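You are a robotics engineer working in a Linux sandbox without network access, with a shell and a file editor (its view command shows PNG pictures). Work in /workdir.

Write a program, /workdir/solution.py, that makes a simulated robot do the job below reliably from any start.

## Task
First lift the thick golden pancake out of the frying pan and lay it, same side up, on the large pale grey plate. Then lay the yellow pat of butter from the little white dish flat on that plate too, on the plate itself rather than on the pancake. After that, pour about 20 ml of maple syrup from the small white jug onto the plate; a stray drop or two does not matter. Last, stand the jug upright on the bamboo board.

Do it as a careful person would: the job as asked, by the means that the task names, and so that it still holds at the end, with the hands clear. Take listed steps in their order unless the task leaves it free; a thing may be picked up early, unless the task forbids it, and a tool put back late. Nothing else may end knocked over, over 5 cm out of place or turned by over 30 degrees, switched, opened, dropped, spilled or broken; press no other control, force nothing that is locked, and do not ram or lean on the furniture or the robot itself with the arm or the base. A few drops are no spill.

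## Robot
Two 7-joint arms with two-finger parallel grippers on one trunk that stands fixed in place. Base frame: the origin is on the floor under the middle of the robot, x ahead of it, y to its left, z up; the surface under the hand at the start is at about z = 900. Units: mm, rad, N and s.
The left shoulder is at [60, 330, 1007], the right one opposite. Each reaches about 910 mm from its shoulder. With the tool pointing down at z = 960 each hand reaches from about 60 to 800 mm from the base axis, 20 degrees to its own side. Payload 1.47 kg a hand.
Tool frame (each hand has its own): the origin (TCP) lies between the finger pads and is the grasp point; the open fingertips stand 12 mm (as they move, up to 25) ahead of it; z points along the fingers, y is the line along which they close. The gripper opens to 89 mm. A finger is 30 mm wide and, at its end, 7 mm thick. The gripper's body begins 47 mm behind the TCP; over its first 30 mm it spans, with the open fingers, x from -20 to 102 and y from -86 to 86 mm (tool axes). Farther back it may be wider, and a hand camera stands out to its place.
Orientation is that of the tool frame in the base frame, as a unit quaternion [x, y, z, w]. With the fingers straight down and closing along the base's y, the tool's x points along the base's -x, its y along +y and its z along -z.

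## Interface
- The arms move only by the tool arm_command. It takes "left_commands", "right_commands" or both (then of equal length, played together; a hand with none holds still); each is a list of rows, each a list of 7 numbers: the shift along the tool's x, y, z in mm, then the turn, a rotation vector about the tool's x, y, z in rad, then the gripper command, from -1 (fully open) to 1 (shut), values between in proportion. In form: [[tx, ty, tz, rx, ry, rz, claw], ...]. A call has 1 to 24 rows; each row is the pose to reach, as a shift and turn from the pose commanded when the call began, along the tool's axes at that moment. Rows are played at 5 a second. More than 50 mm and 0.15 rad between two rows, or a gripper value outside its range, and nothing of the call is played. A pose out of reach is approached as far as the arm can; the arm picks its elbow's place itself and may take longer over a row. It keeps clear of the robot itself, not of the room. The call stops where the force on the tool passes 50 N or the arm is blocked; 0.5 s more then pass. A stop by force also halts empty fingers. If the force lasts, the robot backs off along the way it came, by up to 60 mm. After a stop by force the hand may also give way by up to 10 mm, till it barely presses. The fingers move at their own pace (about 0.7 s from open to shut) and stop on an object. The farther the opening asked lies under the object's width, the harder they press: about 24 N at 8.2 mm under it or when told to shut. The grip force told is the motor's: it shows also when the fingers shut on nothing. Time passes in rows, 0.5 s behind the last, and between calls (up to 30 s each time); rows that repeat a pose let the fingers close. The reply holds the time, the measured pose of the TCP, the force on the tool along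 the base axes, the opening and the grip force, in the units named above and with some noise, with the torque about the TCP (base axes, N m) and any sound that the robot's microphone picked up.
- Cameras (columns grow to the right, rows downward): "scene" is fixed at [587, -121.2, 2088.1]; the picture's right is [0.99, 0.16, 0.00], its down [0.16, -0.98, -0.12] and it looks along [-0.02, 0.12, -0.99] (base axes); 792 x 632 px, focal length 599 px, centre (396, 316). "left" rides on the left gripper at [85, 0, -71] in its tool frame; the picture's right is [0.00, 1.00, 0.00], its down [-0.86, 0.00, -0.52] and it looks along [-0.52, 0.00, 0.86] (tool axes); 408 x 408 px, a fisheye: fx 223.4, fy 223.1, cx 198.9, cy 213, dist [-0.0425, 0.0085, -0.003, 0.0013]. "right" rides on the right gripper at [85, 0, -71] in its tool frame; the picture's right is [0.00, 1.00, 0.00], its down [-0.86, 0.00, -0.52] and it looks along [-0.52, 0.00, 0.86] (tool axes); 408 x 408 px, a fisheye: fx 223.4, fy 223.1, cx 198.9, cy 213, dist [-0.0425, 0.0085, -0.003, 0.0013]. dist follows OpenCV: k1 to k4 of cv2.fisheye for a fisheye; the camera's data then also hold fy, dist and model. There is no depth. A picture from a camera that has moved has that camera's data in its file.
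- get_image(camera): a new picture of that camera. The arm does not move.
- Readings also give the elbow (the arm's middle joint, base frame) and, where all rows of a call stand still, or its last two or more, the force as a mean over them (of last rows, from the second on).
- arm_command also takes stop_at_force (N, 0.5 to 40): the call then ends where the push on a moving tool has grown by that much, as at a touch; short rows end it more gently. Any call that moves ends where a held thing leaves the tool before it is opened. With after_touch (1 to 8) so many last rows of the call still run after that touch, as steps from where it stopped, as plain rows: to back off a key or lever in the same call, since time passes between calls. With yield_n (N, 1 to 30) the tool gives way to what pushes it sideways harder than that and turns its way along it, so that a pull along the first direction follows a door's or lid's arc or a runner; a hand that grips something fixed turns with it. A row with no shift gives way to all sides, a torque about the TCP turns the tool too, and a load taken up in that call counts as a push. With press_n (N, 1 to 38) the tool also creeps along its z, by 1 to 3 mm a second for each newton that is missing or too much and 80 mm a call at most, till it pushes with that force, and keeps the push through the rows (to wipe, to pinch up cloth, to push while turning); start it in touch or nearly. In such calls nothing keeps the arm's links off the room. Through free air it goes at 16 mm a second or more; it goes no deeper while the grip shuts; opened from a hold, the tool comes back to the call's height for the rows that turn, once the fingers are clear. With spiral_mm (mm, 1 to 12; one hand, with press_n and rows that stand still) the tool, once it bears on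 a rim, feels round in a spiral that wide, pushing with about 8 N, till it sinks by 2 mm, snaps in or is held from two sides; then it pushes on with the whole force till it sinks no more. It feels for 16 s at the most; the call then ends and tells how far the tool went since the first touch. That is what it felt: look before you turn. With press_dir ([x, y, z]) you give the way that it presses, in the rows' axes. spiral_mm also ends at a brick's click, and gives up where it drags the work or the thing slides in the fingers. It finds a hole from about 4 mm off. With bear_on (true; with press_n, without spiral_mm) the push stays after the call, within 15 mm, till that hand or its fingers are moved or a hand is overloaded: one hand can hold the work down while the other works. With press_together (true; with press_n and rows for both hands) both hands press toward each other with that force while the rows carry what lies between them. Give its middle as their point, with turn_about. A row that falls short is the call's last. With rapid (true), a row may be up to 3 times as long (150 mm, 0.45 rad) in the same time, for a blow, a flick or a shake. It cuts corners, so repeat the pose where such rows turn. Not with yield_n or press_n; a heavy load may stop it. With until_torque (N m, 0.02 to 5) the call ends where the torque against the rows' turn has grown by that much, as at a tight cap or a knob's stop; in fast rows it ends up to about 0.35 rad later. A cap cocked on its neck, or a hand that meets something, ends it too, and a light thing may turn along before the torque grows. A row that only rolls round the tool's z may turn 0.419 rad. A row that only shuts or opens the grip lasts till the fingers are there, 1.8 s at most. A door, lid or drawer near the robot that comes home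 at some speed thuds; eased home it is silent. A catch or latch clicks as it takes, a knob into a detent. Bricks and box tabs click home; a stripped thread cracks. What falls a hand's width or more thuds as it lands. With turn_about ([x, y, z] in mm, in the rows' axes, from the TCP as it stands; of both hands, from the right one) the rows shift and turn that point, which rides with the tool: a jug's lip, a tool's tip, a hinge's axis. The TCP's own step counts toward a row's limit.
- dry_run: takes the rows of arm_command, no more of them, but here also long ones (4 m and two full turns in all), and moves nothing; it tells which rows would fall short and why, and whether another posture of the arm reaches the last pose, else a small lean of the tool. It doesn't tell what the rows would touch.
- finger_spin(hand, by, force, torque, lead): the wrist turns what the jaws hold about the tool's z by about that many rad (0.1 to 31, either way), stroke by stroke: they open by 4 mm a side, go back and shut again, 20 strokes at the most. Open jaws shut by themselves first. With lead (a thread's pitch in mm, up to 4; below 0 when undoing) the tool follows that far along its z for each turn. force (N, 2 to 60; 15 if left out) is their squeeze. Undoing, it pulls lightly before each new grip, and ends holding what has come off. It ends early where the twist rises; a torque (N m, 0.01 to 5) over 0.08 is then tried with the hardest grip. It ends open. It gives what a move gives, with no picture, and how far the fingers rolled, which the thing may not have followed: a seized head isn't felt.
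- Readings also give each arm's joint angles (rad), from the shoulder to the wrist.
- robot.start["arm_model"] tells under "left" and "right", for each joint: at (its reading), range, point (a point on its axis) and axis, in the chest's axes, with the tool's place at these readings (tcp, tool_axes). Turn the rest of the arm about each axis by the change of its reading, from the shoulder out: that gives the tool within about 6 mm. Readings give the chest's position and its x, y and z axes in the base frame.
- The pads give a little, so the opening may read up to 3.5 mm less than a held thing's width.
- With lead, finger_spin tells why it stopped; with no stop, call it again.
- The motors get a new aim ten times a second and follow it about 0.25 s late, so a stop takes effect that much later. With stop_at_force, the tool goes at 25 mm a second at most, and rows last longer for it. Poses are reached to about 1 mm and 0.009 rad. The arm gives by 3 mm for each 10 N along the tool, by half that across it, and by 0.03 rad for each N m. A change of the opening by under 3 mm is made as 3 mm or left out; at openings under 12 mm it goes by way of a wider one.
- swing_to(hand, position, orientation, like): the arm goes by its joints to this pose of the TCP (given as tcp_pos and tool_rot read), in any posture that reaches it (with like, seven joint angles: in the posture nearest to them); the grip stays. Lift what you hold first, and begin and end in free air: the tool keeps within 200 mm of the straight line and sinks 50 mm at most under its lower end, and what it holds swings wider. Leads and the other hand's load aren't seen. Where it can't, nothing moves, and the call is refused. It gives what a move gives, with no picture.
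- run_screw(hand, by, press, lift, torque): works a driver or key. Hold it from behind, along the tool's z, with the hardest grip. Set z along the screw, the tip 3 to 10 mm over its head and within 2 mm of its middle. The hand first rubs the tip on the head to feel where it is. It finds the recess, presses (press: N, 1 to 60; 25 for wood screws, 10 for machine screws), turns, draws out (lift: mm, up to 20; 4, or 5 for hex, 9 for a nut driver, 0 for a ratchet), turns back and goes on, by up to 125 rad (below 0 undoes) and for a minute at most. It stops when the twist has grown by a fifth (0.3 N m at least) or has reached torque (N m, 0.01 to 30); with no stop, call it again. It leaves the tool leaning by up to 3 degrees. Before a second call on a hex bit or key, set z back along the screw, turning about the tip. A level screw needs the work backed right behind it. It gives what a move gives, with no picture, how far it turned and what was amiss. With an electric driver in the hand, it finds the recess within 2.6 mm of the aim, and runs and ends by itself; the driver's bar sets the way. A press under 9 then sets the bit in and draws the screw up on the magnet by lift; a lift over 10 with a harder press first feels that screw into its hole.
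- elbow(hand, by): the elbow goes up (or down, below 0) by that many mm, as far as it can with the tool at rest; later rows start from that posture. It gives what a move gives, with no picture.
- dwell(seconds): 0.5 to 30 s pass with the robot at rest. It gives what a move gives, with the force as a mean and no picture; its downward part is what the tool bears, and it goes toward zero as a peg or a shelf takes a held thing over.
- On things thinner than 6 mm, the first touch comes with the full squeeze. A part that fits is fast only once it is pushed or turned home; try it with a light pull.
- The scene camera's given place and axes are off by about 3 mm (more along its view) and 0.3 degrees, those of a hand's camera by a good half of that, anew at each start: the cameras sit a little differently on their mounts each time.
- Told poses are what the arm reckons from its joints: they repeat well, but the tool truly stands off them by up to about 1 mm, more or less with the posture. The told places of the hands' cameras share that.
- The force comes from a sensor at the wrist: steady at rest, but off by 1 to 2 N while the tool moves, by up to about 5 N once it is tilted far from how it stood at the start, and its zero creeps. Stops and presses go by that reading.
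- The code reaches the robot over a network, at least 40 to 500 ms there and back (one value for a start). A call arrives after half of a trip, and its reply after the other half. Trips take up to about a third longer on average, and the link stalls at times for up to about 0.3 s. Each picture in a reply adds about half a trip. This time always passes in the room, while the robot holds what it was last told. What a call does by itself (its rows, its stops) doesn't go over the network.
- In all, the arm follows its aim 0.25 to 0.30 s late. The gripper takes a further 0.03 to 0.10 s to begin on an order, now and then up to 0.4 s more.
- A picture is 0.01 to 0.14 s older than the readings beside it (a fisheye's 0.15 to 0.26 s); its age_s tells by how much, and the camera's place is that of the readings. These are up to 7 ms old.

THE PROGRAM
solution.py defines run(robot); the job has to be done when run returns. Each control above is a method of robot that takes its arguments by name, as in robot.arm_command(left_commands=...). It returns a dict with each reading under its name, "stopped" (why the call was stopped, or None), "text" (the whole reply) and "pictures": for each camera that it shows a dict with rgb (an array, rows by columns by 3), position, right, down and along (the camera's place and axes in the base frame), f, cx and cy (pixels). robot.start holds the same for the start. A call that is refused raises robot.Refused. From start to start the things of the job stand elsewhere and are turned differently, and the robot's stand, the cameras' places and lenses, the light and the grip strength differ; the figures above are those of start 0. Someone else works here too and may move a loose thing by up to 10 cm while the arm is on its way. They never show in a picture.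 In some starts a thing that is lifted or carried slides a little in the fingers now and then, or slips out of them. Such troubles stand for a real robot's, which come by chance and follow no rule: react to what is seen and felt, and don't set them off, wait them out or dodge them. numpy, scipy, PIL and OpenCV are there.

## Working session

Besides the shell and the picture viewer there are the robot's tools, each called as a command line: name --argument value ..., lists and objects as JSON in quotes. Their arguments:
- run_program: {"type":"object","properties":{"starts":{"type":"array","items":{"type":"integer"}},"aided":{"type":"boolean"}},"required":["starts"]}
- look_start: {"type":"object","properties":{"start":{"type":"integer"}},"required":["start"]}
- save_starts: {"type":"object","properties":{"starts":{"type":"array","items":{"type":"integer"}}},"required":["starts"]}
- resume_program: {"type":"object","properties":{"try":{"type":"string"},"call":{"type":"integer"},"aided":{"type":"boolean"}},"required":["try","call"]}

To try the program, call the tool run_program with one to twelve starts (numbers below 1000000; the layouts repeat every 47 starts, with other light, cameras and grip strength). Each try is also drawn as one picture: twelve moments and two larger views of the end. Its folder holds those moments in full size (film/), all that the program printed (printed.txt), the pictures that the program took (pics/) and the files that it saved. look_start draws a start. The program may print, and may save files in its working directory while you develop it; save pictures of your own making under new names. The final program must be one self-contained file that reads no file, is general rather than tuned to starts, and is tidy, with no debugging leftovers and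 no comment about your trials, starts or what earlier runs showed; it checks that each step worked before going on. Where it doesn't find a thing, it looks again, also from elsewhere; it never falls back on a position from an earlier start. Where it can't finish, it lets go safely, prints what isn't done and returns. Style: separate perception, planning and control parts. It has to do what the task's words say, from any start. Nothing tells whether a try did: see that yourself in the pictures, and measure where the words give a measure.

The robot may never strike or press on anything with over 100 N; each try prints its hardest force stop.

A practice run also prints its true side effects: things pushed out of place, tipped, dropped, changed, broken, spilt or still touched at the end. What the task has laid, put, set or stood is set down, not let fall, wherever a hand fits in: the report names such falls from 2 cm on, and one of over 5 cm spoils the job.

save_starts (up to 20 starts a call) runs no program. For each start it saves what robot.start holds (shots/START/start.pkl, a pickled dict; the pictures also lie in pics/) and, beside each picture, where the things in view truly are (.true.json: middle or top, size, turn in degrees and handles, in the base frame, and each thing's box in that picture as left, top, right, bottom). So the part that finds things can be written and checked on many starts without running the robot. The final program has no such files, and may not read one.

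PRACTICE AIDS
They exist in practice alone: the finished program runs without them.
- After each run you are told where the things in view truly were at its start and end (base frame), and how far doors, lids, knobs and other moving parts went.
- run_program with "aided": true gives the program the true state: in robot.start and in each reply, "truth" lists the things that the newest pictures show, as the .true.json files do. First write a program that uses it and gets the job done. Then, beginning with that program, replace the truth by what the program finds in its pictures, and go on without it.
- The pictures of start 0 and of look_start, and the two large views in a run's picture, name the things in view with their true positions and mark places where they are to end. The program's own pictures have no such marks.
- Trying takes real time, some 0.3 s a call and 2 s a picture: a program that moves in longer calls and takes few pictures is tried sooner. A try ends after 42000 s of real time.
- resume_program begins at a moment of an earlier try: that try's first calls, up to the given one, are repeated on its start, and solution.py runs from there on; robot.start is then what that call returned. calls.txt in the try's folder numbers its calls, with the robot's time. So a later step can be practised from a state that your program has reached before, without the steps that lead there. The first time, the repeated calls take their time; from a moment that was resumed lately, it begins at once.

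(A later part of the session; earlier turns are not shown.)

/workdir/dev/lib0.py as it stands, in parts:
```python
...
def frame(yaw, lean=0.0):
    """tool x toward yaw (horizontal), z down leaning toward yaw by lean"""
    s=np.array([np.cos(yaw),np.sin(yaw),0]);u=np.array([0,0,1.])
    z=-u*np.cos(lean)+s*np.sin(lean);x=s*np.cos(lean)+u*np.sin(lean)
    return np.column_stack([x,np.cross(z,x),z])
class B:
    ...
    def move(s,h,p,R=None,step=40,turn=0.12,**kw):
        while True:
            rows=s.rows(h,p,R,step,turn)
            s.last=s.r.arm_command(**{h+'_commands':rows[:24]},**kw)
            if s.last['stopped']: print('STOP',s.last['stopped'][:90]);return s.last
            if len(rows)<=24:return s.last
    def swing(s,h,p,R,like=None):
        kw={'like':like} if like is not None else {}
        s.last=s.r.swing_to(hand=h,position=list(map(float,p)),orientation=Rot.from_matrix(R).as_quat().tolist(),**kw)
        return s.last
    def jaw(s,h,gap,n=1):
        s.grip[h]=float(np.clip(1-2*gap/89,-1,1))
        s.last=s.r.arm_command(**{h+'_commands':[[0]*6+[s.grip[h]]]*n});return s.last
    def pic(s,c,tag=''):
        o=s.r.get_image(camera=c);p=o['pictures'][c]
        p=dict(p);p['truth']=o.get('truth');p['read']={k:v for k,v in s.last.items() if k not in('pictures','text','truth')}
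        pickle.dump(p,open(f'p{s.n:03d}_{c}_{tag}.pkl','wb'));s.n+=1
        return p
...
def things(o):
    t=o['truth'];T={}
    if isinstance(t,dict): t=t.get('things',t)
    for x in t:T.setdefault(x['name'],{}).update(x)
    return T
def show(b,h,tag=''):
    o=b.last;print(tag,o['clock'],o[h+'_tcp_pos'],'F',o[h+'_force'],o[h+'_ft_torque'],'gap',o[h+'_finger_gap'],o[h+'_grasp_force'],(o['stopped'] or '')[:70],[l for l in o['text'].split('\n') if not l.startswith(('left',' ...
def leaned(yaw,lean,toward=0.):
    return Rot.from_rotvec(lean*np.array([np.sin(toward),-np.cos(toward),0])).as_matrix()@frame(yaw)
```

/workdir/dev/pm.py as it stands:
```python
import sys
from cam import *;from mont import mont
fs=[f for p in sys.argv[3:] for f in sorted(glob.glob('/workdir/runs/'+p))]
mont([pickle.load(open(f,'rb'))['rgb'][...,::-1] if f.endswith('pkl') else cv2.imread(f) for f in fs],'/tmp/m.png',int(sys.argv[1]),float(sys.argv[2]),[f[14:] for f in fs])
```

View /tmp/m.png

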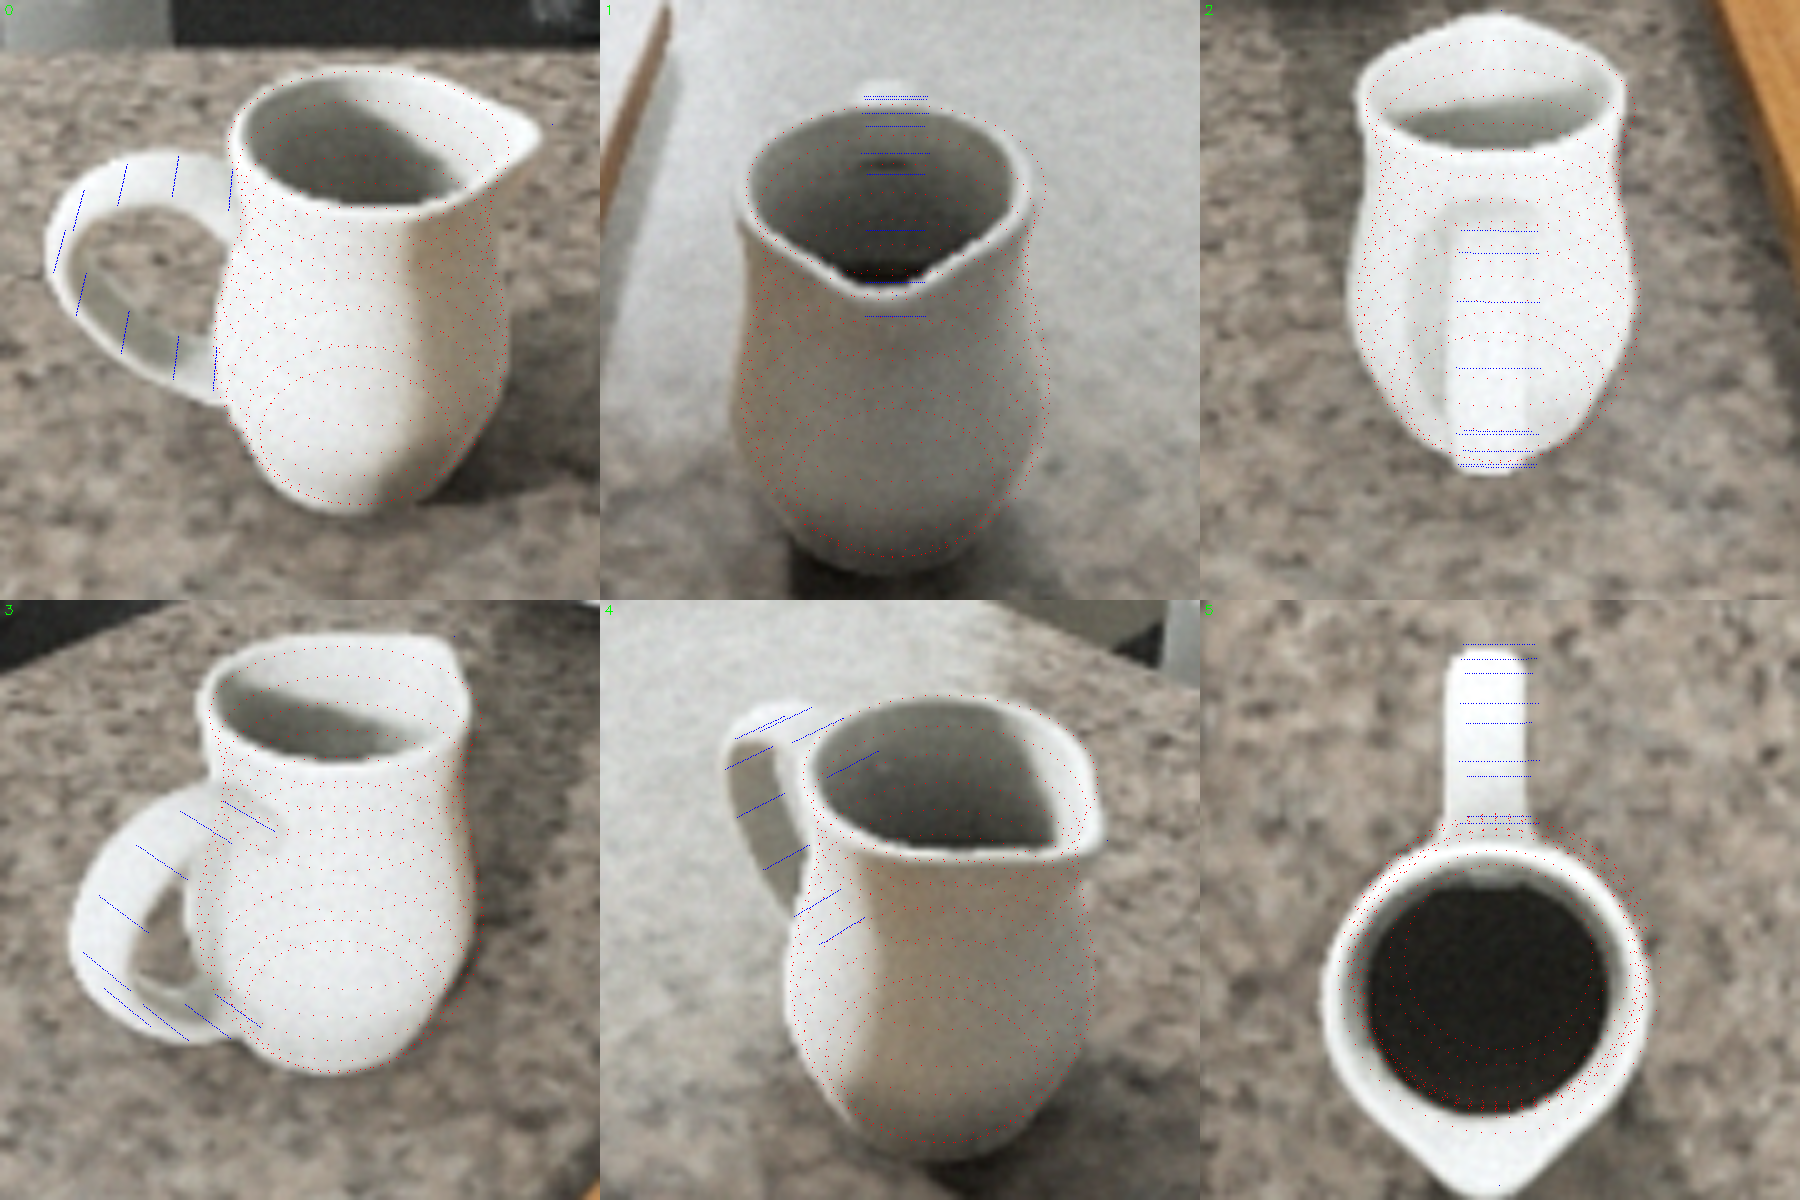

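```bash
cd /workdir; 
cat dev/lib0.py > solution.py; cat >> solution.py <<'E'
def run(robot):
    b=B(robot);T=things(robot.start);h='right'
    b.swing('left',[350,400,1200],frame(0),[0,0,0,1.4,0,1.4,0])
    b.swing('right',[400,-300,1200],frame(0),[0,0,0,1.4,0,1.4,0])
    for name,a,tip,ahead,op,angs in [('belly',10,(0,20),21,89,[0,20,40,0]),('handle',45,(-39,42),25,35,[0,20,30,40,45,50,54,58,61,64,67,70,73,76,80,85,90,95,100,50,0])]:
        a=np.radians(a)
        b.jaw(h,op)
        for up in [120,70]:
            t=things(b.pic('scene'))['syrup jug'] if up==120 and name=='belly' else things(b.pic(h))['syrup jug']
            yaw=np.radians(t['yaw']+180);s=np.array([np.cos(yaw),np.sin(yaw),0]);foot=np.array(t['centre'])+13*s;foot[2]=900
            R=frame(yaw,a);g=foot+tip[0]*s+[0,0,tip[1]]-ahead*R[:,2]
            b.move(h,g-R[:,2]*up,R)
        b.move(h,g,R,stop_at_force=5);show(b,h,name)
        b.jaw(h,0);show(b,h);print(things(b.pic(h,'grip'))['syrup jug'])
        b.move(h,g+[0,0,30],R,step=10);b.last=robot.dwell(seconds=2);show(b,h)
        lip=R.T@(foot+32*s+[0,0,80]-g);mid=R.T@(foot-13*s+[0,0,40]-g)
        p=np.array(things(b.pic('scene'))['serving plate']['centre'])
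        def pose(th):
            Rt=frame(np.pi/2,a-th);hz=max(50,30+80*np.cos(th));return p*[1,1,0]+[0,-20,915+hz]-Rt@lip,Rt
        b.move(h,*pose(0),step=20)
        for d in angs:
            b.move(h,*pose(np.radians(d)),turn=.04);f=[]
            for k in range(4 if d>45 else 1):
                b.last=robot.dwell(seconds=2);f.append(b.last['right_mean force'][2])
            T=things(b.pic(h,f'{name}{d}'));j=T['syrup jug'];q,Rq=b.pose(h)
            print(d,b.last['right_finger_gap'],f,'tilt',j['tilt'],j['yaw'],(Rq.T@(j['centre']-q)-mid).round(1),[T[k] for k in T if 'syrup' in k and k!='syrup jug'],[k for k in j if k not in('name','centre','size','yaw','tilt','foot_top_z','handles')])
            if d>60:b.pic('left',f'{name}{d}')
        b.move(h,g+[0,0,30],R,step=20)
        b.move(h,g+[0,0,-3],R,step=3,stop_at_force=4);show(b,h);b.jaw(h,op);b.move(h,g-R[:,2]*120)
E
```

```text
(no output)
```

run_program --starts '[0,47]' --aided true

```text
start 0: the program ran to its end; ended at 279 s after 165 calls; force stops 0; side effects: spilled 16 ml or g; plate was pushed out of place; something was spilt; picture: runs/007_start0/film.png
truly, at the start (base frame, mm): golden pancake middle [749.0, 359.0, 960.0]; serving plate middle [374.0, 162.0, 912.0], turned 180.0 degrees; butter pat middle [370.0, 350.0, 914.0]; syrup jug middle [439.0, -214.0, 940.0], turned -90.0 degrees; bamboo board top [662.0, -160.0, 918.0], turned -90.0 degrees; bamboo board middle [662.0, -160.0, 909.0], turned -90.0 degrees; top kitchen unit drawer middle [497.0, -92.0, 778.0], slid to 0.0 (shut 0.0, open 475.0); fork middle [650.0, -202.0, 929.0], turned -2.0 degrees; butter dish middle [370.0, 350.0, 910.0], turned -90.0 degrees; spoon middle [650.0, -245.0, 927.0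], turned 1.0 degrees
truly, at the end (base frame, mm): golden pancake middle [749.0, 359.0, 960.0]; serving plate middle [359.0, 218.0, 919.0], turned 180.0 degrees; butter pat middle [370.0, 352.0, 914.0]; syrup jug middle [444.0, -237.0, 940.0], turned -79.0 degrees; bamboo board top [662.0, -160.0, 918.0], turned -90.0 degrees; small dark pancake middle [592.0, -528.0, 929.0]; spoon middle [650.0, -245.0, 927.0], turned 1.0 degrees; fork middle [650.0, -202.0, 929.0], turned -2.0 degrees; butter dish middle [370.0, 352.0, 910.0], turned -90.0 degrees; cooling rack middle [650.0, -525.0, 908.0], turned -88.0 degrees; bamboo board middle [662.0, -160.0, 909.0], turned -90.0 degrees; large dark pancake middle [706.0, -522.0, 931.0]; front right knob middle [577.0, 365.0, 916.0], turned to 0.0 degrees (shut 0.0, open 160.0); back right knob middle [577.0, 445.0, 916.0], turned to 0.0 degrees (shut 0.0, open 160.0); back left knob middle [577.0, 525.0, 916.0], turned to 0.0 degrees (shut 0.0, open 160.0); front left knob middle [577.0, 605.0, 916.0], turned to 0.0 degrees (shut 0.0, open 160.0)
truly, parts that move: top kitchen unit drawer slides from 0 (shut) to 475 (open) mm: 0 at the start, 0 to 0 on the way, 0 at the end; front right knob turns from 0 (shut) to 160 (open) degrees: 0 at the start, 0 to 0 on the way, 0 at the end; back right knob turns from 0 (shut) to 160 (open) degrees: 0 at the start, 0 to 0 on the way, 0 at the end; back left knob turns from 0 (shut) to 160 (open) degrees: 0 at the start, 0 to 0 on the way, 0 at the end; front left knob turns from 0 (shut) to 160 (open) degrees: 0 at the start, 0 to 0 on the way, 0 at the end; oven temperature dial turns from 0 (shut) to 260 (open) degrees: 0 at the start, 0 to 0 on the way, 0 at the end; second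 kitchen unit drawer slides from 0 (shut) to 475 (open) mm: 0 at the start, 0 to 0 on the way, 0 at the end
8] tilt 39 -87.0 [1.  1.  1.1] [] []
0 59.1 [-3.18] tilt 2 -88.0 [1.7 1.  1.7] [] []
STOP stopped in row 11 (right hand): the force on the tool changed by as much as was asked; the
 52.0 [438.9, -204.6, 942.7] F [-0.1, 0.0, -2.3] [-0.03, 0.03, 0.01] gap 59.1 23.9 stopped in row 11 (right hand): the force on the tool changed by as mu 
handle 61.8 [441.5, -256.2, 959.1] F [1.5, 0.7, 0.9] [-0.14, 0.16, 0.18] gap 34.7 0.1  
 62.8 [441.6, -256.3, 959.1] F [2.0, 0.7, 0.7] [-0.12, 0.21, 0.18] gap 12.3 23.7  
{'name': 'syrup jug', 'centre': [439.0, -212.0, 940.0], 'size': [92.0, 60.0, 80.0], 'yaw': -87.0, 'tilt': 0, 'foot_top_z': [900.0, 980.0], 'handles': [[442.0, -254.0, 951.0]]}
 66.8 [441.6, -255.5, 989.5] F [1.4, 0.8, -1.8] [-0.21, 0.18, 0.2] gap 12.3 24.5  
0 12.3 [-0.66] tilt 55 -91.0 [-28.8   1.    9.9] [] []
20 12.3 [-2.61] tilt 75 -92.0 [-29.4   0.1   9.6] [] []
30 12.3 [-2.23] tilt 85 -96.0 [-29.9   0.1   9.3] [] []
40 12.3 [-2.33] tilt 95 99.0 [-30.    0.1   9.8] [] []
45 12.3 [-2.2] tilt 98 92.0 [-28.1  -0.1  11. ] [] []
50 12.3 [-2.55, -2.55, -2.55, -2.56] tilt 103 92.0 [-28.    0.7  11. ] [] []
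54 12.3 [-2.66, -2.7, -2.7, -2.72] tilt 107 91.0 [-28.2   0.2  10.9] [] []
58 12.3 [-2.76, -2.75, -2.78, -2.77] tilt 111 91.0 [-28.5   0.4  11.4] [] []
61 12.3 [-2.66, -2.65, -2.65, -2.68] tilt 114 90.0 [-28.3   0.3  10.8] [] []
64 12.3 [-2.88, -2.88, -2.85, -2.83] tilt 117 91.0 [-28.2   0.5  11.1] [] []
67 12.3 [-2.89, -2.89, -2.87, -2.87] tilt 120 90.0 [-28.6  -0.   11.3] [] []
70 12.3 [-3.03, -3.02, -3.03, -3.02] tilt 123 90.0 [-28.    0.4  11.5] [] []
73 12.3 [-3.27, -3.28, -3.29, -3.32] tilt 126 91.0 [-28.3   0.2  11.7] [] []
76 12.3 [-3.29, -3.29, -3.29, -3.29] tilt 129 90.0 [-28.5   0.7  11.6] [] []
80 12.3 [-3.55, -3.54, -3.54, -3.53] tilt 132 91.0 [-27.8  -0.1  11.2] [] []
85 12.3 [-3.36, -3.33, -3.33, -3.3] tilt 132 91.0 [-28.5   0.8  11.7] [] []
90 12.3 [-3.28, -3.26, -3.25, -3.25] tilt 132 91.0 [-28.5   0.8  11.7] [] []
95 12.3 [-3.11, -3.08, -3.08, -3.07] tilt 132 91.0 [-27.6  -0.1  11.2] [] []
100 12.3 [-3.05, -3.04, -3.01, -3.01] tilt 132 91.0 [-28.1   0.3  11.7] [] []
50 12.3 [-2.18, -2.17, -2.16, -2.17] tilt 103 89.0 [-27.8   0.4  11. ] [] []
0 12.3 [0.35] tilt 53 -91.0 [-28.3   0.5  11.1] [] []
STOP stopped in row 3 (right hand): the force on the tool changed by as much as was asked; the 
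 277.2 [441.9, -253.4, 987.5] F [1.5, 0.3, -0.5] [-0.23, 0.19, 0.21] gap 12.3 23.9 stopped in row 3 (right hand): the force on the tool changed by as muc

start 47: the program ran to its end; ended at 290 s after 165 calls; force stops 0; side effects: spilled 16 ml or g; plate was pushed out of place; something was spilt; picture: runs/007_start47/film.png
truly, at the start (base frame, mm): golden pancake middle [749.0, 359.0, 960.0]; serving plate middle [374.0, 162.0, 912.0], turned 180.0 degrees; butter pat middle [370.0, 350.0, 914.0]; syrup jug middle [439.0, -214.0, 940.0], turned -90.0 degrees; bamboo board top [662.0, -160.0, 918.0], turned -90.0 degrees; butter dish middle [370.0, 350.0, 910.0], turned -90.0 degrees; bamboo board middle [662.0, -160.0, 909.0], turned -90.0 degrees; fork middle [650.0, -202.0, 929.0], turned -2.0 degrees; top kitchen unit drawer middle [497.0, -92.0, 778.0], slid to 0.0 (shut 0.0, open 475.0); spoon middle [650.0, -245.0, 927.0], turned 1.0 degrees; front right knob middle [577.0, 365.0, 916.0], turned to 0.0 degrees (shut 0.0, open 160.0); oven temperature dial middle [237.0, 315.0, 806.0], turned to 0.0 degrees (shut 0.0, open 260.0)
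truly, at the end (base frame, mm): golden pancake middle [749.0, 359.0, 960.0]; serving plate middle [359.0, 219.0, 919.0], turned -180.0 degrees; butter pat middle [370.0, 352.0, 914.0]; syrup jug middle [445.0, -244.0, 940.0], turned -80.0 degrees; bamboo board top [662.0, -160.0, 918.0], turned -90.0 degrees; small dark pancake middle [592.0, -528.0, 929.0]; spoon middle [650.0, -245.0, 927.0], turned 1.0 degrees; fork middle [650.0, -202.0, 929.0], turned -2.0 degrees; butter dish middle [370.0, 352.0, 910.0], turned -89.0 degrees; cooling rack middle [650.0, -525.0, 908.0], turned -88.0 degrees; bamboo board middle [662.0, -160.0, 909.0], turned -90.0 degrees; large dark pancake middle [706.0, -522.0, 931.0]; front right knob middle [577.0, 365.0, 916.0], turned to 0.0 degrees (shut 0.0, open 160.0); back right knob middle [577.0, 445.0, 916.0], turned to 0.0 degrees (shut 0.0, open 160.0); back left knob middle [577.0, 525.0, 916.0], turned to 0.0 degrees (shut 0.0, open 160.0); front left knob middle [577.0, 605.0, 916.0], turned to 0.0 degrees (shut 0.0, open 160.0)
truly, parts that move: top kitchen unit drawer slides from 0 (shut) to 475 (open) mm: 0 at the start, 0 to 0 on the way, 0 at the end; front right knob turns from 0 (shut) to 160 (open) degrees: 0 at the start, 0 to 0 on the way, 0 at the end; oven temperature dial turns from 0 (shut) to 260 (open) degrees: 0 at the start, 0 to 0 on the way, 0 at the end; back right knob turns from 0 (shut) to 160 (open) degrees: 0 at the start, 0 to 0 on the way, 0 at the end; back left knob turns from 0 (shut) to 160 (open) degrees: 0 at the start, 0 to 0 on the way, 0 at the end; front left knob turns from 0 (shut) to 160 (open) degrees: 0 at the start, 0 to 0 on the way, 0 at the end; second kitchen unit drawer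 slides from 0 (shut) to 475 (open) mm: 0 at the start, 0 to 0 on the way, 0 at the end
 tilt 40 -89.0 [0.5 0.2 1.1] [] []
0 59.6 [-3.33] tilt 0 -89.0 [ 0.1 -0.6  0.6] [] []
STOP stopped in row 12 (right hand): the force on the tool changed by as much as was asked; the
 54.1 [440.0, -204.1, 941.2] F [0.5, 0.2, -1.9] [-0.06, 0.06, 0.01] gap 59.6 19.7 stopped in row 12 (right hand): the force on the tool changed by as mu 
handle 64.6 [440.6, -255.5, 959.3] F [0.5, -0.1, 0.2] [-0.05, -0.01, 0.06] gap 34.8 0.0  
 65.9 [440.6, -255.7, 959.5] F [0.2, -0.3, 0.2] [0.0, -0.08, 0.06] gap 12.3 20.0  
{'name': 'syrup jug', 'centre': [440.0, -213.0, 940.0], 'size': [92.0, 60.0, 80.0], 'yaw': -90.0, 'tilt': 0, 'foot_top_z': [900.0, 980.0], 'handles': [[440.0, -255.0, 951.0]]}
 70.2 [440.5, -257.5, 990.2] F [0.2, -0.4, -0.3] [-0.05, -0.04, 0.02] gap 12.3 19.6  
0 12.3 [-0.39] tilt 43 -91.0 [-22.4   0.   10.1] [] []
20 12.3 [-3.1] tilt 63 -90.0 [-22.4  -0.1  10. ] [] []
30 12.3 [-2.73] tilt 74 -92.0 [-22.5   0.5   9.6] [] []
40 12.3 [-2.34] tilt 84 -95.0 [-22.6  -0.5   9.6] [] []
45 12.3 [-2.32] tilt 89 -114.0 [-23.2  -0.3  10.1] [] []
50 12.3 [-1.94, -1.92, -1.93, -1.94] tilt 94 99.0 [-22.5   0.1   9.8] [] []
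54 12.3 [-2.3, -2.28, -2.29, -2.33] tilt 97 94.0 [-23.1   0.1   9.6] [] []
58 12.3 [-2.53, -2.56, -2.56, -2.56] tilt 102 92.0 [-22.2  -0.2   9.7] [] []
61 12.3 [-2.23, -2.22, -2.22, -2.24] tilt 105 91.0 [-22.8   0.1  10.2] [] []
64 12.3 [-2.22, -2.27, -2.27, -2.28] tilt 107 91.0 [-23.2   0.2   9.5] [] []
67 12.3 [-1.95, -1.95, -1.94, -1.96] tilt 110 91.0 [-23.3   0.    9.7] [] []
70 12.3 [-2.37, -2.37, -2.41, -2.39] tilt 114 91.0 [-22.6  -0.2   9.8] [] []
73 12.3 [-2.0, -1.97, -1.96, -1.96] tilt 117 91.0 [-22.2   0.4   9.8] [] []
76 12.3 [-2.13, -2.16, -2.13, -2.16] tilt 119 90.0 [-22.5  -0.2  10.2] [] []
80 12.3 [-2.01, -1.99, -1.96, -1.95] tilt 122 91.0 [-22.9   0.6  10.1] [] []
85 12.3 [-2.32, -2.31, -2.31, -2.28] tilt 122 91.0 [-22.4  -0.3  10.1] [] []
90 12.3 [-1.72, -1.69, -1.7, -1.7] tilt 123 91.0 [-23.2   0.4   9.6] [] []
95 12.3 [-2.2, -2.2, -2.19, -2.15] tilt 123 91.0 [-22.7  -0.4   9.6] [] []
100 12.3 [-2.08, -2.1, -2.08, -2.04] tilt 123 91.0 [-23.1   0.7   9.4] [] []
50 12.3 [-1.67, -1.68, -1.69, -1.7] tilt 94 97.0 [-22.3  -0.4   9.8] [] []
0 12.3 [-0.02] tilt 43 -90.0 [-23.3  -0.1   9.9] [] []
STOP stopped in row 3 (right hand): the force on the tool changed by as much as was asked; the 
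 287.5 [440.3, -256.5, 988.6] F [0.0, 0.1, -2.0] [-0.2, -0.05, 0.0] gap 12.3 19.8 stopped in row 3 (right hand): the force on the tool changed by as muc
```

```bash
cd /workdir; head -9 runs/007_start0/printed.txt | cut -c1-200;head -9 runs/007_start47/printed.txt | cut -c1-200; cd dev;python3 pm.py 4 1.1 '007_start0/p*_grip.pkl' '007_start0/p*_belly[24]*.pkl' '007_start0/p*_handle[023].pkl' '007_start0/p*_handle[2345]0.pkl' '007_start0/p*_handle70.pkl' '007_start47/p*_handle[234]0.pkl'
```

```text
belly 15.4 [438.8, -204.2, 940.1] F [0.5, 0.1, 0.1] [-0.02, 0.07, 0.02] gap 88.8 0.2  
 17.2 [438.8, -204.2, 940.2] F [0.6, 0.2, 0.2] [-0.06, 0.04, 0.02] gap 59.1 24.1  
{'name': 'syrup jug', 'centre': [439.0, -214.0, 940.0], 'size': [92.0, 60.0, 80.0], 'yaw': -90.0, 'tilt': 0, 'foot_top_z': [900.0, 980.0], 'handles': [[439.0, -256.0, 951.0]]}
 21.2 [439.1, -205.3, 970.4] F [0.4, 0.1, -3.2] [-0.02, 0.05, 0.01] gap 59.1 23.9  
0 59.1 [-3.01] tilt 0 -90.0 [-0.4  0.5 -0.9] [] []
20 59.1 [-3.49] tilt 20 -90.0 [-0.2  0.5 -0.5] [] []
40 59.1 [-3.98] tilt 39 -87.0 [1.  1.  1.1] [] []
0 59.1 [-3.18] tilt 2 -88.0 [1.7 1.  1.7] [] []
STOP stopped in row 11 (right hand): the force on the tool changed by as much as was asked; the
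belly 16.2 [438.4, -204.5, 940.7] F [0.2, -0.1, 0.3] [-0.01, 0.01, 0.01] gap 88.9 0.2  
 17.9 [438.6, -204.8, 941.0] F [0.0, 0.0, 0.7] [-0.02, -0.02, 0.02] gap 59.6 20.2  
{'name': 'syrup jug', 'centre': [438.0, -214.0, 940.0], 'size': [92.0, 60.0, 80.0], 'yaw': -90.0, 'tilt': 0, 'foot_top_z': [900.0, 980.0], 'handles': [[439.0, -256.0, 951.0]]}
 22.0 [439.0, -204.7, 970.8] F [0.4, -0.4, -3.4] [0.04, 0.04, 0.01] gap 59.6 20.3  
0 59.6 [-3.36] tilt 0 -90.0 [ 0.5 -0.2  0.1] [] []
20 59.6 [-3.17] tilt 20 -90.0 [0.7 0.1 0.7] [] []
40 59.6 [-3.18] tilt 40 -89.0 [0.5 0.2 1.1] [] []
0 59.6 [-3.33] tilt 0 -89.0 [ 0.1 -0.6  0.6] [] []
STOP stopped in row 12 (right hand): the force on the tool changed by as much as was asked; the
```

View /tmp/m.png

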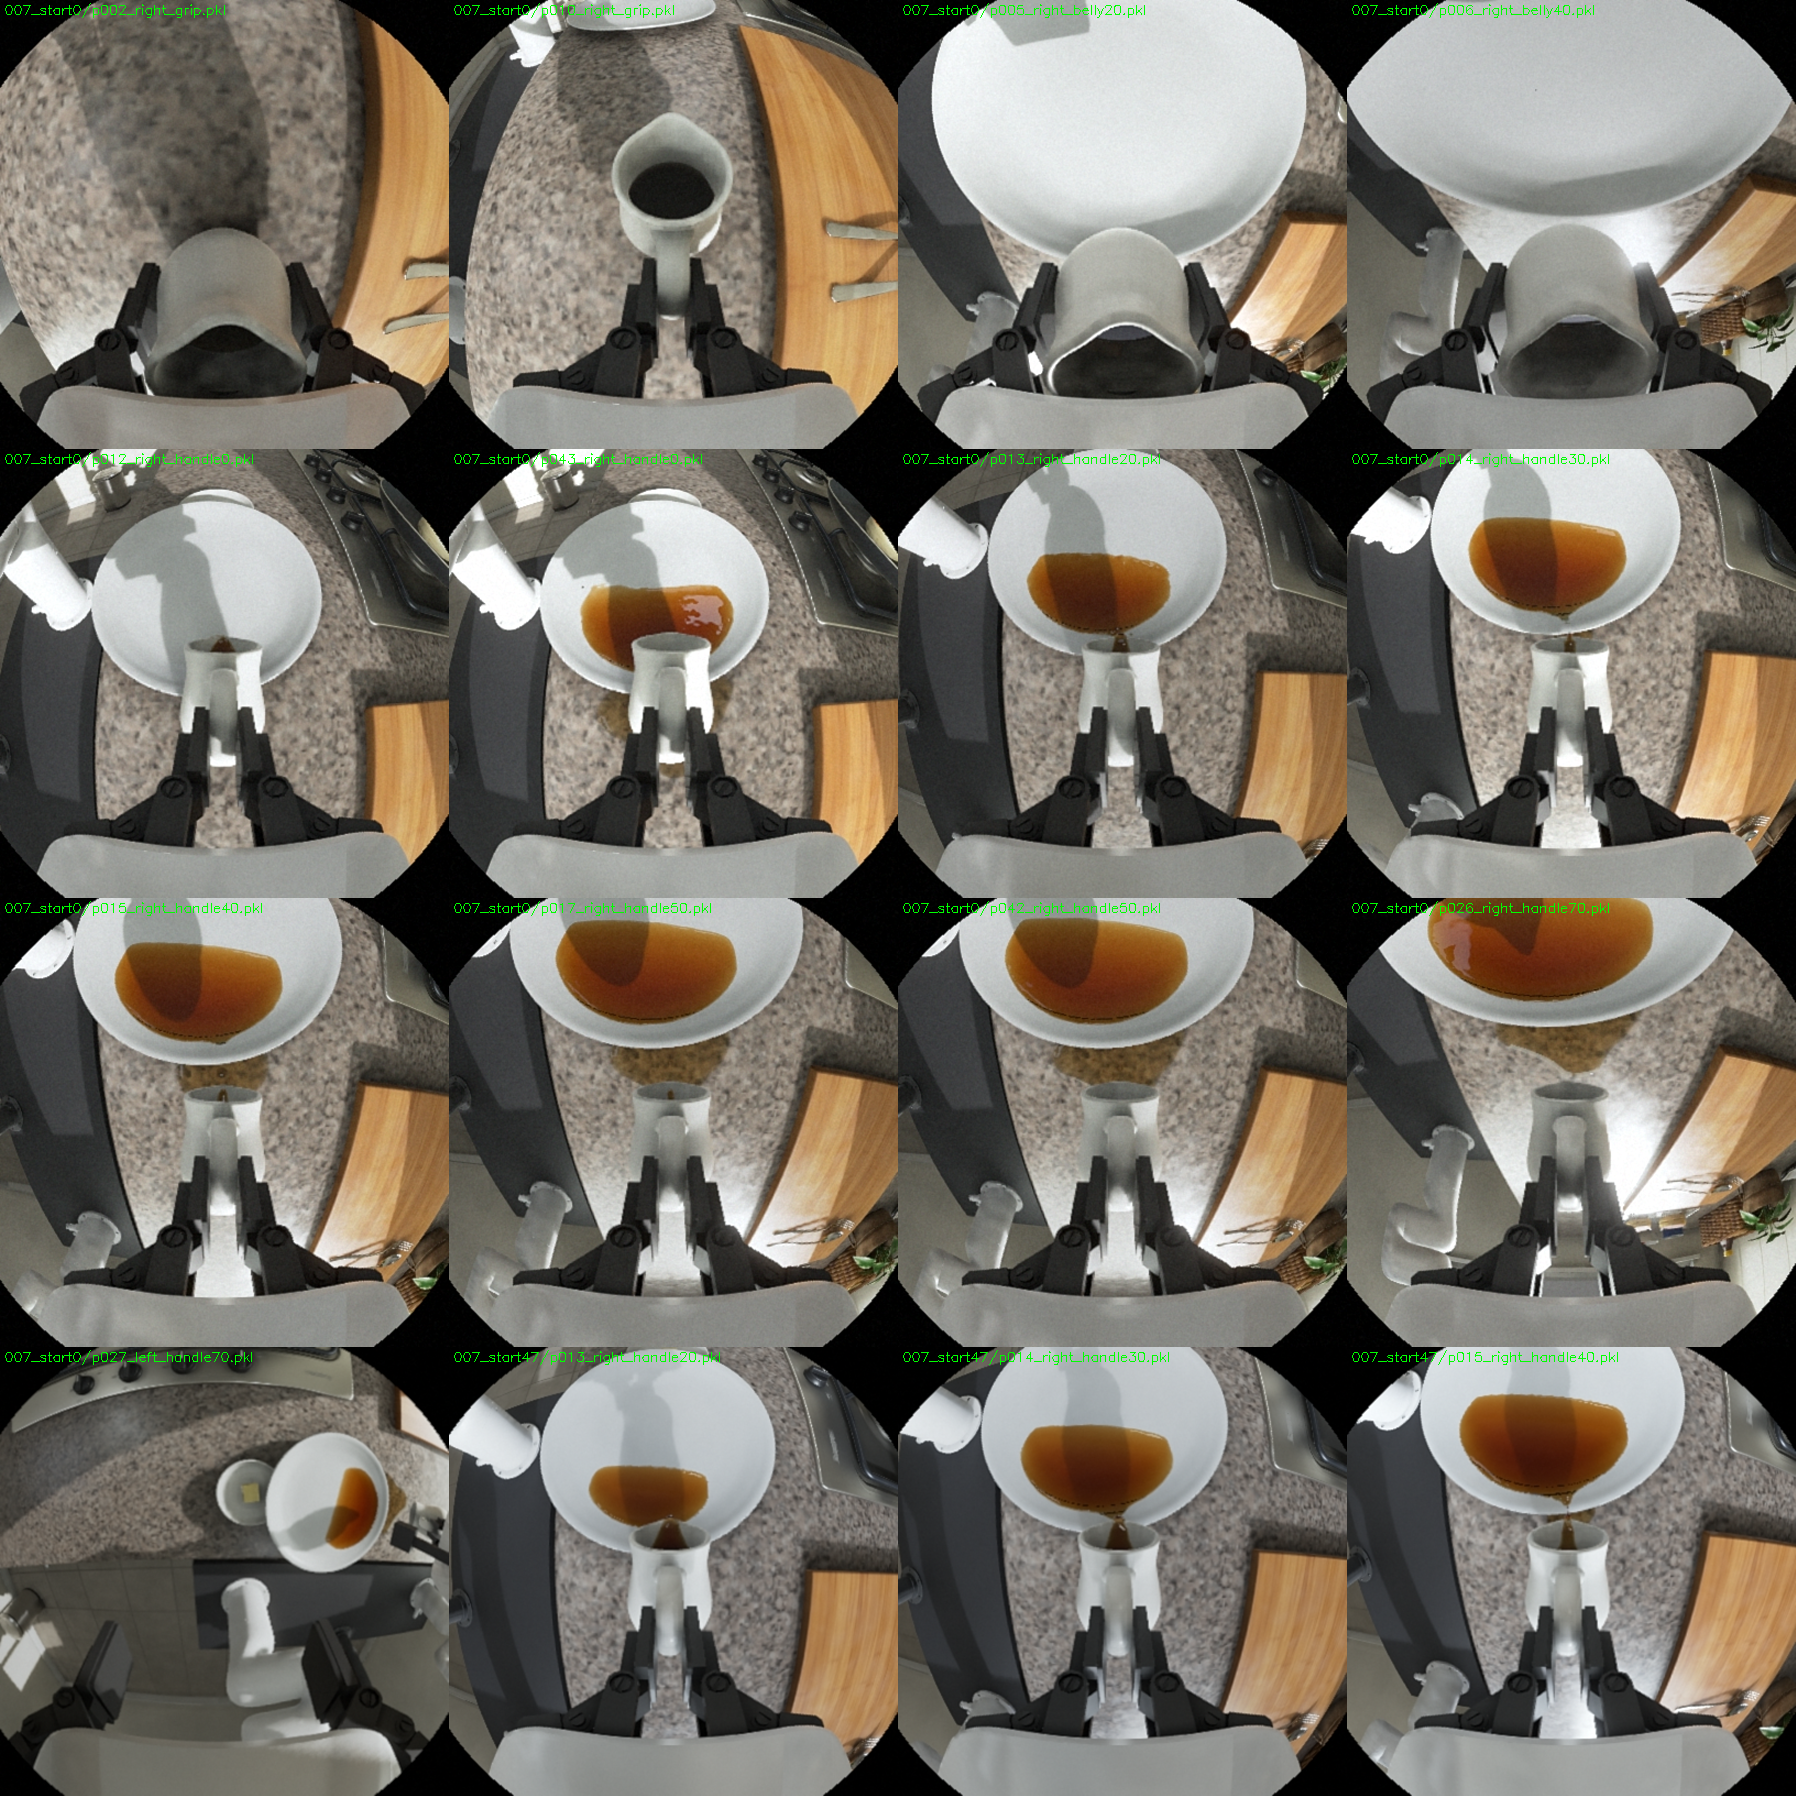

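```bash
cd /workdir; cat >> dev/lib0.py <<'E'
def ahead(g): return 12+np.sqrt(55**2-(g/2-8.9)**2)-42.04
E
cat dev/lib0.py > solution.py; cat >> solution.py <<'E'
def run(robot):
    b=B(robot);T=things(robot.start);h='left'
    b.swing('left',[400,350,1200],frame(0),[0,0,0,1.4,0,1.4,0])
    b.swing('right',[400,-400,1200],frame(0),[0,0,0,1.4,0,1.4,0])
    def tr(n,tag):
        t=things(b.pic(h,tag)).get(n);o=b.last
        print(tag,o[h+'_tcp_pos'],'Fz',o[h+'_force'][2],'gap',o[h+'_finger_gap'],o[h+'_grasp_force'],'|',t and (t['centre'],[k[2] for k in t['corners']],t['top_z']));return t
    t=T['butter pat'];p=np.array(T['serving plate']['centre'])
    for i,(gap,op,up,dest) in enumerate([(20.5,34,1.5,(0,0)),(19.5,34,1.5,(50,0)),(19.5,45,0.5,(0,65)),(18,45,1.5,(-75,0)),(21.3,45,1.5,(0,-85)),(20,45,3,(0,0))]):
        c=np.array(t['centre']);k=np.array(t['corners']);d=max([k[0]-k[3],k[0]-k[1]],key=np.linalg.norm);d=d*np.sign(d[0])
        R=frame(np.arctan2(d[1],d[0]));floor=t['top_z']-11
        z=floor+up+ahead(gap);g=np.array([c[0],c[1],z])
        b.move(h,g+[0,0,50],R);b.jaw(h,38);b.move(h,g,R,step=8,stop_at_force=3)
        b.jaw(h,gap);tr('butter pat',f'g{i}')
        b.move(h,g+[0,0,45],R,step=10);t=tr('butter pat',f'l{i}')
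        q=np.array([p[0]+dest[0],p[1]+dest[1],906+ahead(gap)])
        b.move(h,q+[0,0,45],R,step=20);b.move(h,q+[0,0,12],R,step=10)
        b.move(h,q+[0,0,-4],R,step=1,stop_at_force=1.5);tr('butter pat',f'p{i}')
        b.jaw(h,op);tr('butter pat',f'o{i}');b.move(h,q+[0,0,45],R,step=8);t=tr('butter pat',f'u{i}')
    t=T['golden pancake']
    b.jaw(h,89);b.move(h,[550,350,1120],frame(0,.45))
    for i,(yaw,gap) in enumerate([(0,62),(-20,62),(25,62),(45,60),(70,58),(0,50)]):
        c=np.array(t['centre']);R=leaned(np.radians(yaw),0.47)
        low=lambda gp:ahead(gp)*-R[2,2]+15*abs(R[2,0])+(gp/2+7)*abs(R[2,1])
        z=944+1+max(low(gap),low(89));g=np.array([c[0],c[1],z])-R[:,2]*[1,1,0]*(z-957)/-R[2,2]
        b.move(h,g+[-12,0,50],R);b.pic(h,'over');b.move(h,g,R,step=8,stop_at_force=3);tr('golden pancake',f'D{i}')
        for gp in [80,72,gap]: b.jaw(h,gp);show(b,h)
        tr('golden pancake',f'G{i}')
        b.move(h,g+[-12,0,40],R,step=8);tr('golden pancake',f'L{i}');b.last=robot.dwell(seconds=6);tr('golden pancake',f'W{i}')
        b.move(h,g,R,step=8,stop_at_force=2);b.jaw(h,89);b.move(h,g+[-12,0,50],R,step=10);t=tr('golden pancake',f'U{i}')
E
```

```text
(no output)
```

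run_program --starts '[11]' --aided true

```text
start 11: the program ran to its end; ended at 329 s after 190 calls; force stops 0; side effects: none; picture: runs/008_start11/film.png
truly, at the start (base frame, mm): golden pancake middle [849.0, 359.0, 960.0]; serving plate middle [481.0, 95.0, 912.0], turned 91.0 degrees; butter pat middle [470.0, 350.0, 914.0]; syrup jug middle [531.0, -207.0, 940.0], turned -165.0 degrees; bamboo board top [762.0, -160.0, 918.0], turned -90.0 degrees; butter dish middle [470.0, 350.0, 910.0], turned -90.0 degrees; oven temperature dial middle [337.0, 315.0, 806.0], turned to 0.0 degrees (shut 0.0, open 260.0)
truly, at the end (base frame, mm): golden pancake middle [878.0, 339.0, 960.0]; serving plate middle [481.0, 87.0, 912.0], turned 91.0 degrees; butter pat middle [441.0, 49.0, 914.0]; syrup jug middle [531.0, -207.0, 940.0], turned -165.0 degrees; bamboo board top [762.0, -160.0, 918.0], turned -90.0 degrees; frying pan middle [942.0, 343.0, 977.0], turned -4.0 degrees; right pan support middle [932.0, 347.0, 921.0], turned -90.0 degrees; medium burner cap middle [1046.0, 348.0, 923.0], turned -90.0 degrees; front right knob middle [677.0, 365.0, 916.0], turned to 0.0 degrees (shut 0.0, open 160.0); back right knob middle [677.0, 445.0, 916.0], turned to 0.0 degrees (shut 0.0, open 160.0); small burner cap middle [825.0, 618.0, 923.0], turned -90.0 degrees; left pan support middle [932.0, 626.0, 921.0], turned -90.0 degrees; slotted turner middle [990.0, 37.0, 924.0], turned 101.0 degrees; front left knob middle [677.0, 605.0, 916.0], turned to 0.0 degrees (shut 0.0, open 160.0); medium burner cap middle [1045.0, 618.0, 923.0], turned -90.0 degrees; egg middle [1134.0, 93.0, 928.0], turned 105.0 degrees
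truly, parts that move: oven temperature dial turns from 0 (shut) to 260 (open) degrees: 0 at the start, 0 to 0 on the way, 0 at the end; front right knob turns from 0 (shut) to 160 (open) degrees: 0 at the start, 0 to 0 on the way, 0 at the end; back right knob turns from 0 (shut) to 160 (open) degrees: 0 at the start, 0 to 0 on the way, 0 at the end; back left knob turns from 0 (shut) to 160 (open) degrees: 0 at the start, 0 to 0 on the way, 0 at the end; front left knob turns from 0 (shut) to 160 (open) degrees: 0 at the start, 0 to 0 on the way, 0 at the end; oven mode dial turns from 0 (shut) to 270 (open) degrees: 0 at the start, 0 to 0 on the way, 0 at the end; oven door turns from 0 (shut) to 88 (open) degrees: -0 at the start, -0 to -0 on the way, -0 at the end; top kitchen unit drawer slides from 0 (shut) to 475 (open) mm: 0 at the start, 0 to 0 on the way, 0 at the end
 977.0)
D3 [848.2, 355.4, 978.6] Fz 0.2 gap 88.8 0.1 | ([860.0, 355.0, 960.0], [950.0, 966.0, 967.0, 950.0], 977.0)
 243.6 [848.1, 355.4, 979.4] F [-0.8, -0.1, 0.1] [0.05, -0.08, 0.04] gap 79.7 0.1  
 249.5 [848.1, 355.4, 979.4] F [-1.0, -0.1, 0.2] [0.06, -0.1, 0.04] gap 72.1 0.1  
 251.1 [847.9, 355.4, 980.2] F [-1.0, 0.0, 0.7] [0.03, -0.11, 0.03] gap 58.9 1.2  
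G3 [847.9, 355.4, 980.2] Fz 0.7 gap 58.9 1.2 | ([863.0, 354.0, 960.0], [950.0, 960.0, 967.0, 950.0], 977.0)
L3 [836.1, 354.9, 1019.2] Fz -0.3 gap 58.3 0.0 | ([864.0, 349.0, 960.0], [950.0, 966.0, 967.0, 950.0], 977.0)
W3 [836.2, 355.0, 1019.3] Fz -0.1 gap 58.3 0.0 | ([864.0, 349.0, 960.0], [950.0, 966.0, 967.0, 950.0], 977.0)
U3 [836.0, 354.4, 1030.4] Fz -0.4 gap 88.8 0.1 | ([868.0, 344.0, 960.0], [950.0, 966.0, 967.0, 950.0], 977.0)
D4 [855.9, 344.8, 982.0] Fz 0.1 gap 88.8 0.1 | ([868.0, 344.0, 960.0], [950.0, 966.0, 967.0, 950.0], 977.0)
 276.8 [855.4, 344.7, 981.2] F [-0.8, -0.2, -0.2] [0.06, -0.1, 0.04] gap 79.7 0.1  
 278.2 [855.4, 344.7, 981.2] F [-0.6, -0.1, -0.2] [0.04, -0.08, 0.03] gap 71.6 0.1  
 279.5 [855.4, 344.8, 981.4] F [-1.1, -0.3, 0.0] [0.08, -0.12, 0.05] gap 58.1 0.5  
G4 [855.4, 344.8, 981.4] Fz 0.0 gap 58.1 0.5 | ([875.0, 342.0, 960.0], [950.0, 966.0, 967.0, 950.0], 977.0)
L4 [843.3, 343.4, 1021.4] Fz -0.2 gap 57.5 0.0 | ([877.0, 341.0, 960.0], [950.0, 966.0, 972.0, 950.0], 977.0)
W4 [843.4, 343.5, 1021.4] Fz -0.2 gap 57.5 0.0 | ([877.0, 341.0, 960.0], [950.0, 966.0, 972.0, 950.0], 977.0)
U4 [843.9, 344.5, 1031.4] Fz -0.5 gap 88.8 0.1 | ([878.0, 340.0, 960.0], [950.0, 966.0, 972.0, 950.0], 977.0)
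D5 [871.2, 339.9, 972.4] Fz -0.2 gap 88.8 0.0 | ([878.0, 340.0, 960.0], [950.0, 966.0, 972.0, 950.0], 977.0)
 307.1 [871.2, 339.9, 972.8] F [-0.9, 0.0, -0.1] [0.04, -0.11, 0.04] gap 79.9 0.2  
 308.6 [871.2, 339.9, 973.1] F [-1.0, -0.2, 0.8] [0.07, -0.12, 0.05] gap 70.5 1.9  
 310.6 [871.3, 339.9, 974.6] F [-1.3, -0.2, 2.1] [0.07, -0.15, 0.04] gap 49.7 3.2  
G5 [871.3, 339.9, 974.6] Fz 2.1 gap 49.7 3.2 | ([882.0, 340.0, 960.0], [953.0, 967.0, 973.0, 955.0], 978.0)
L5 [858.9, 340.8, 1010.4] Fz -0.8 gap 49.1 2.5 | ([868.0, 340.0, 986.0], [976.0, 980.0, 987.0, 979.0], 1008.0)
W5 [858.9, 340.7, 1010.3] Fz -0.6 gap 48.9 1.6 | ([868.0, 340.0, 982.0], [977.0, 978.0, 982.0, 977.0], 1006.0)
STOP stopped in row 6 (left hand): the force on the tool changed by as much as was asked; the c
U5 [861.1, 340.0, 1005.5] Fz -0.1 gap 88.8 0.1 | ([878.0, 339.0, 960.0], [950.0, 956.0, 972.0, 950.0], 977.0)
```

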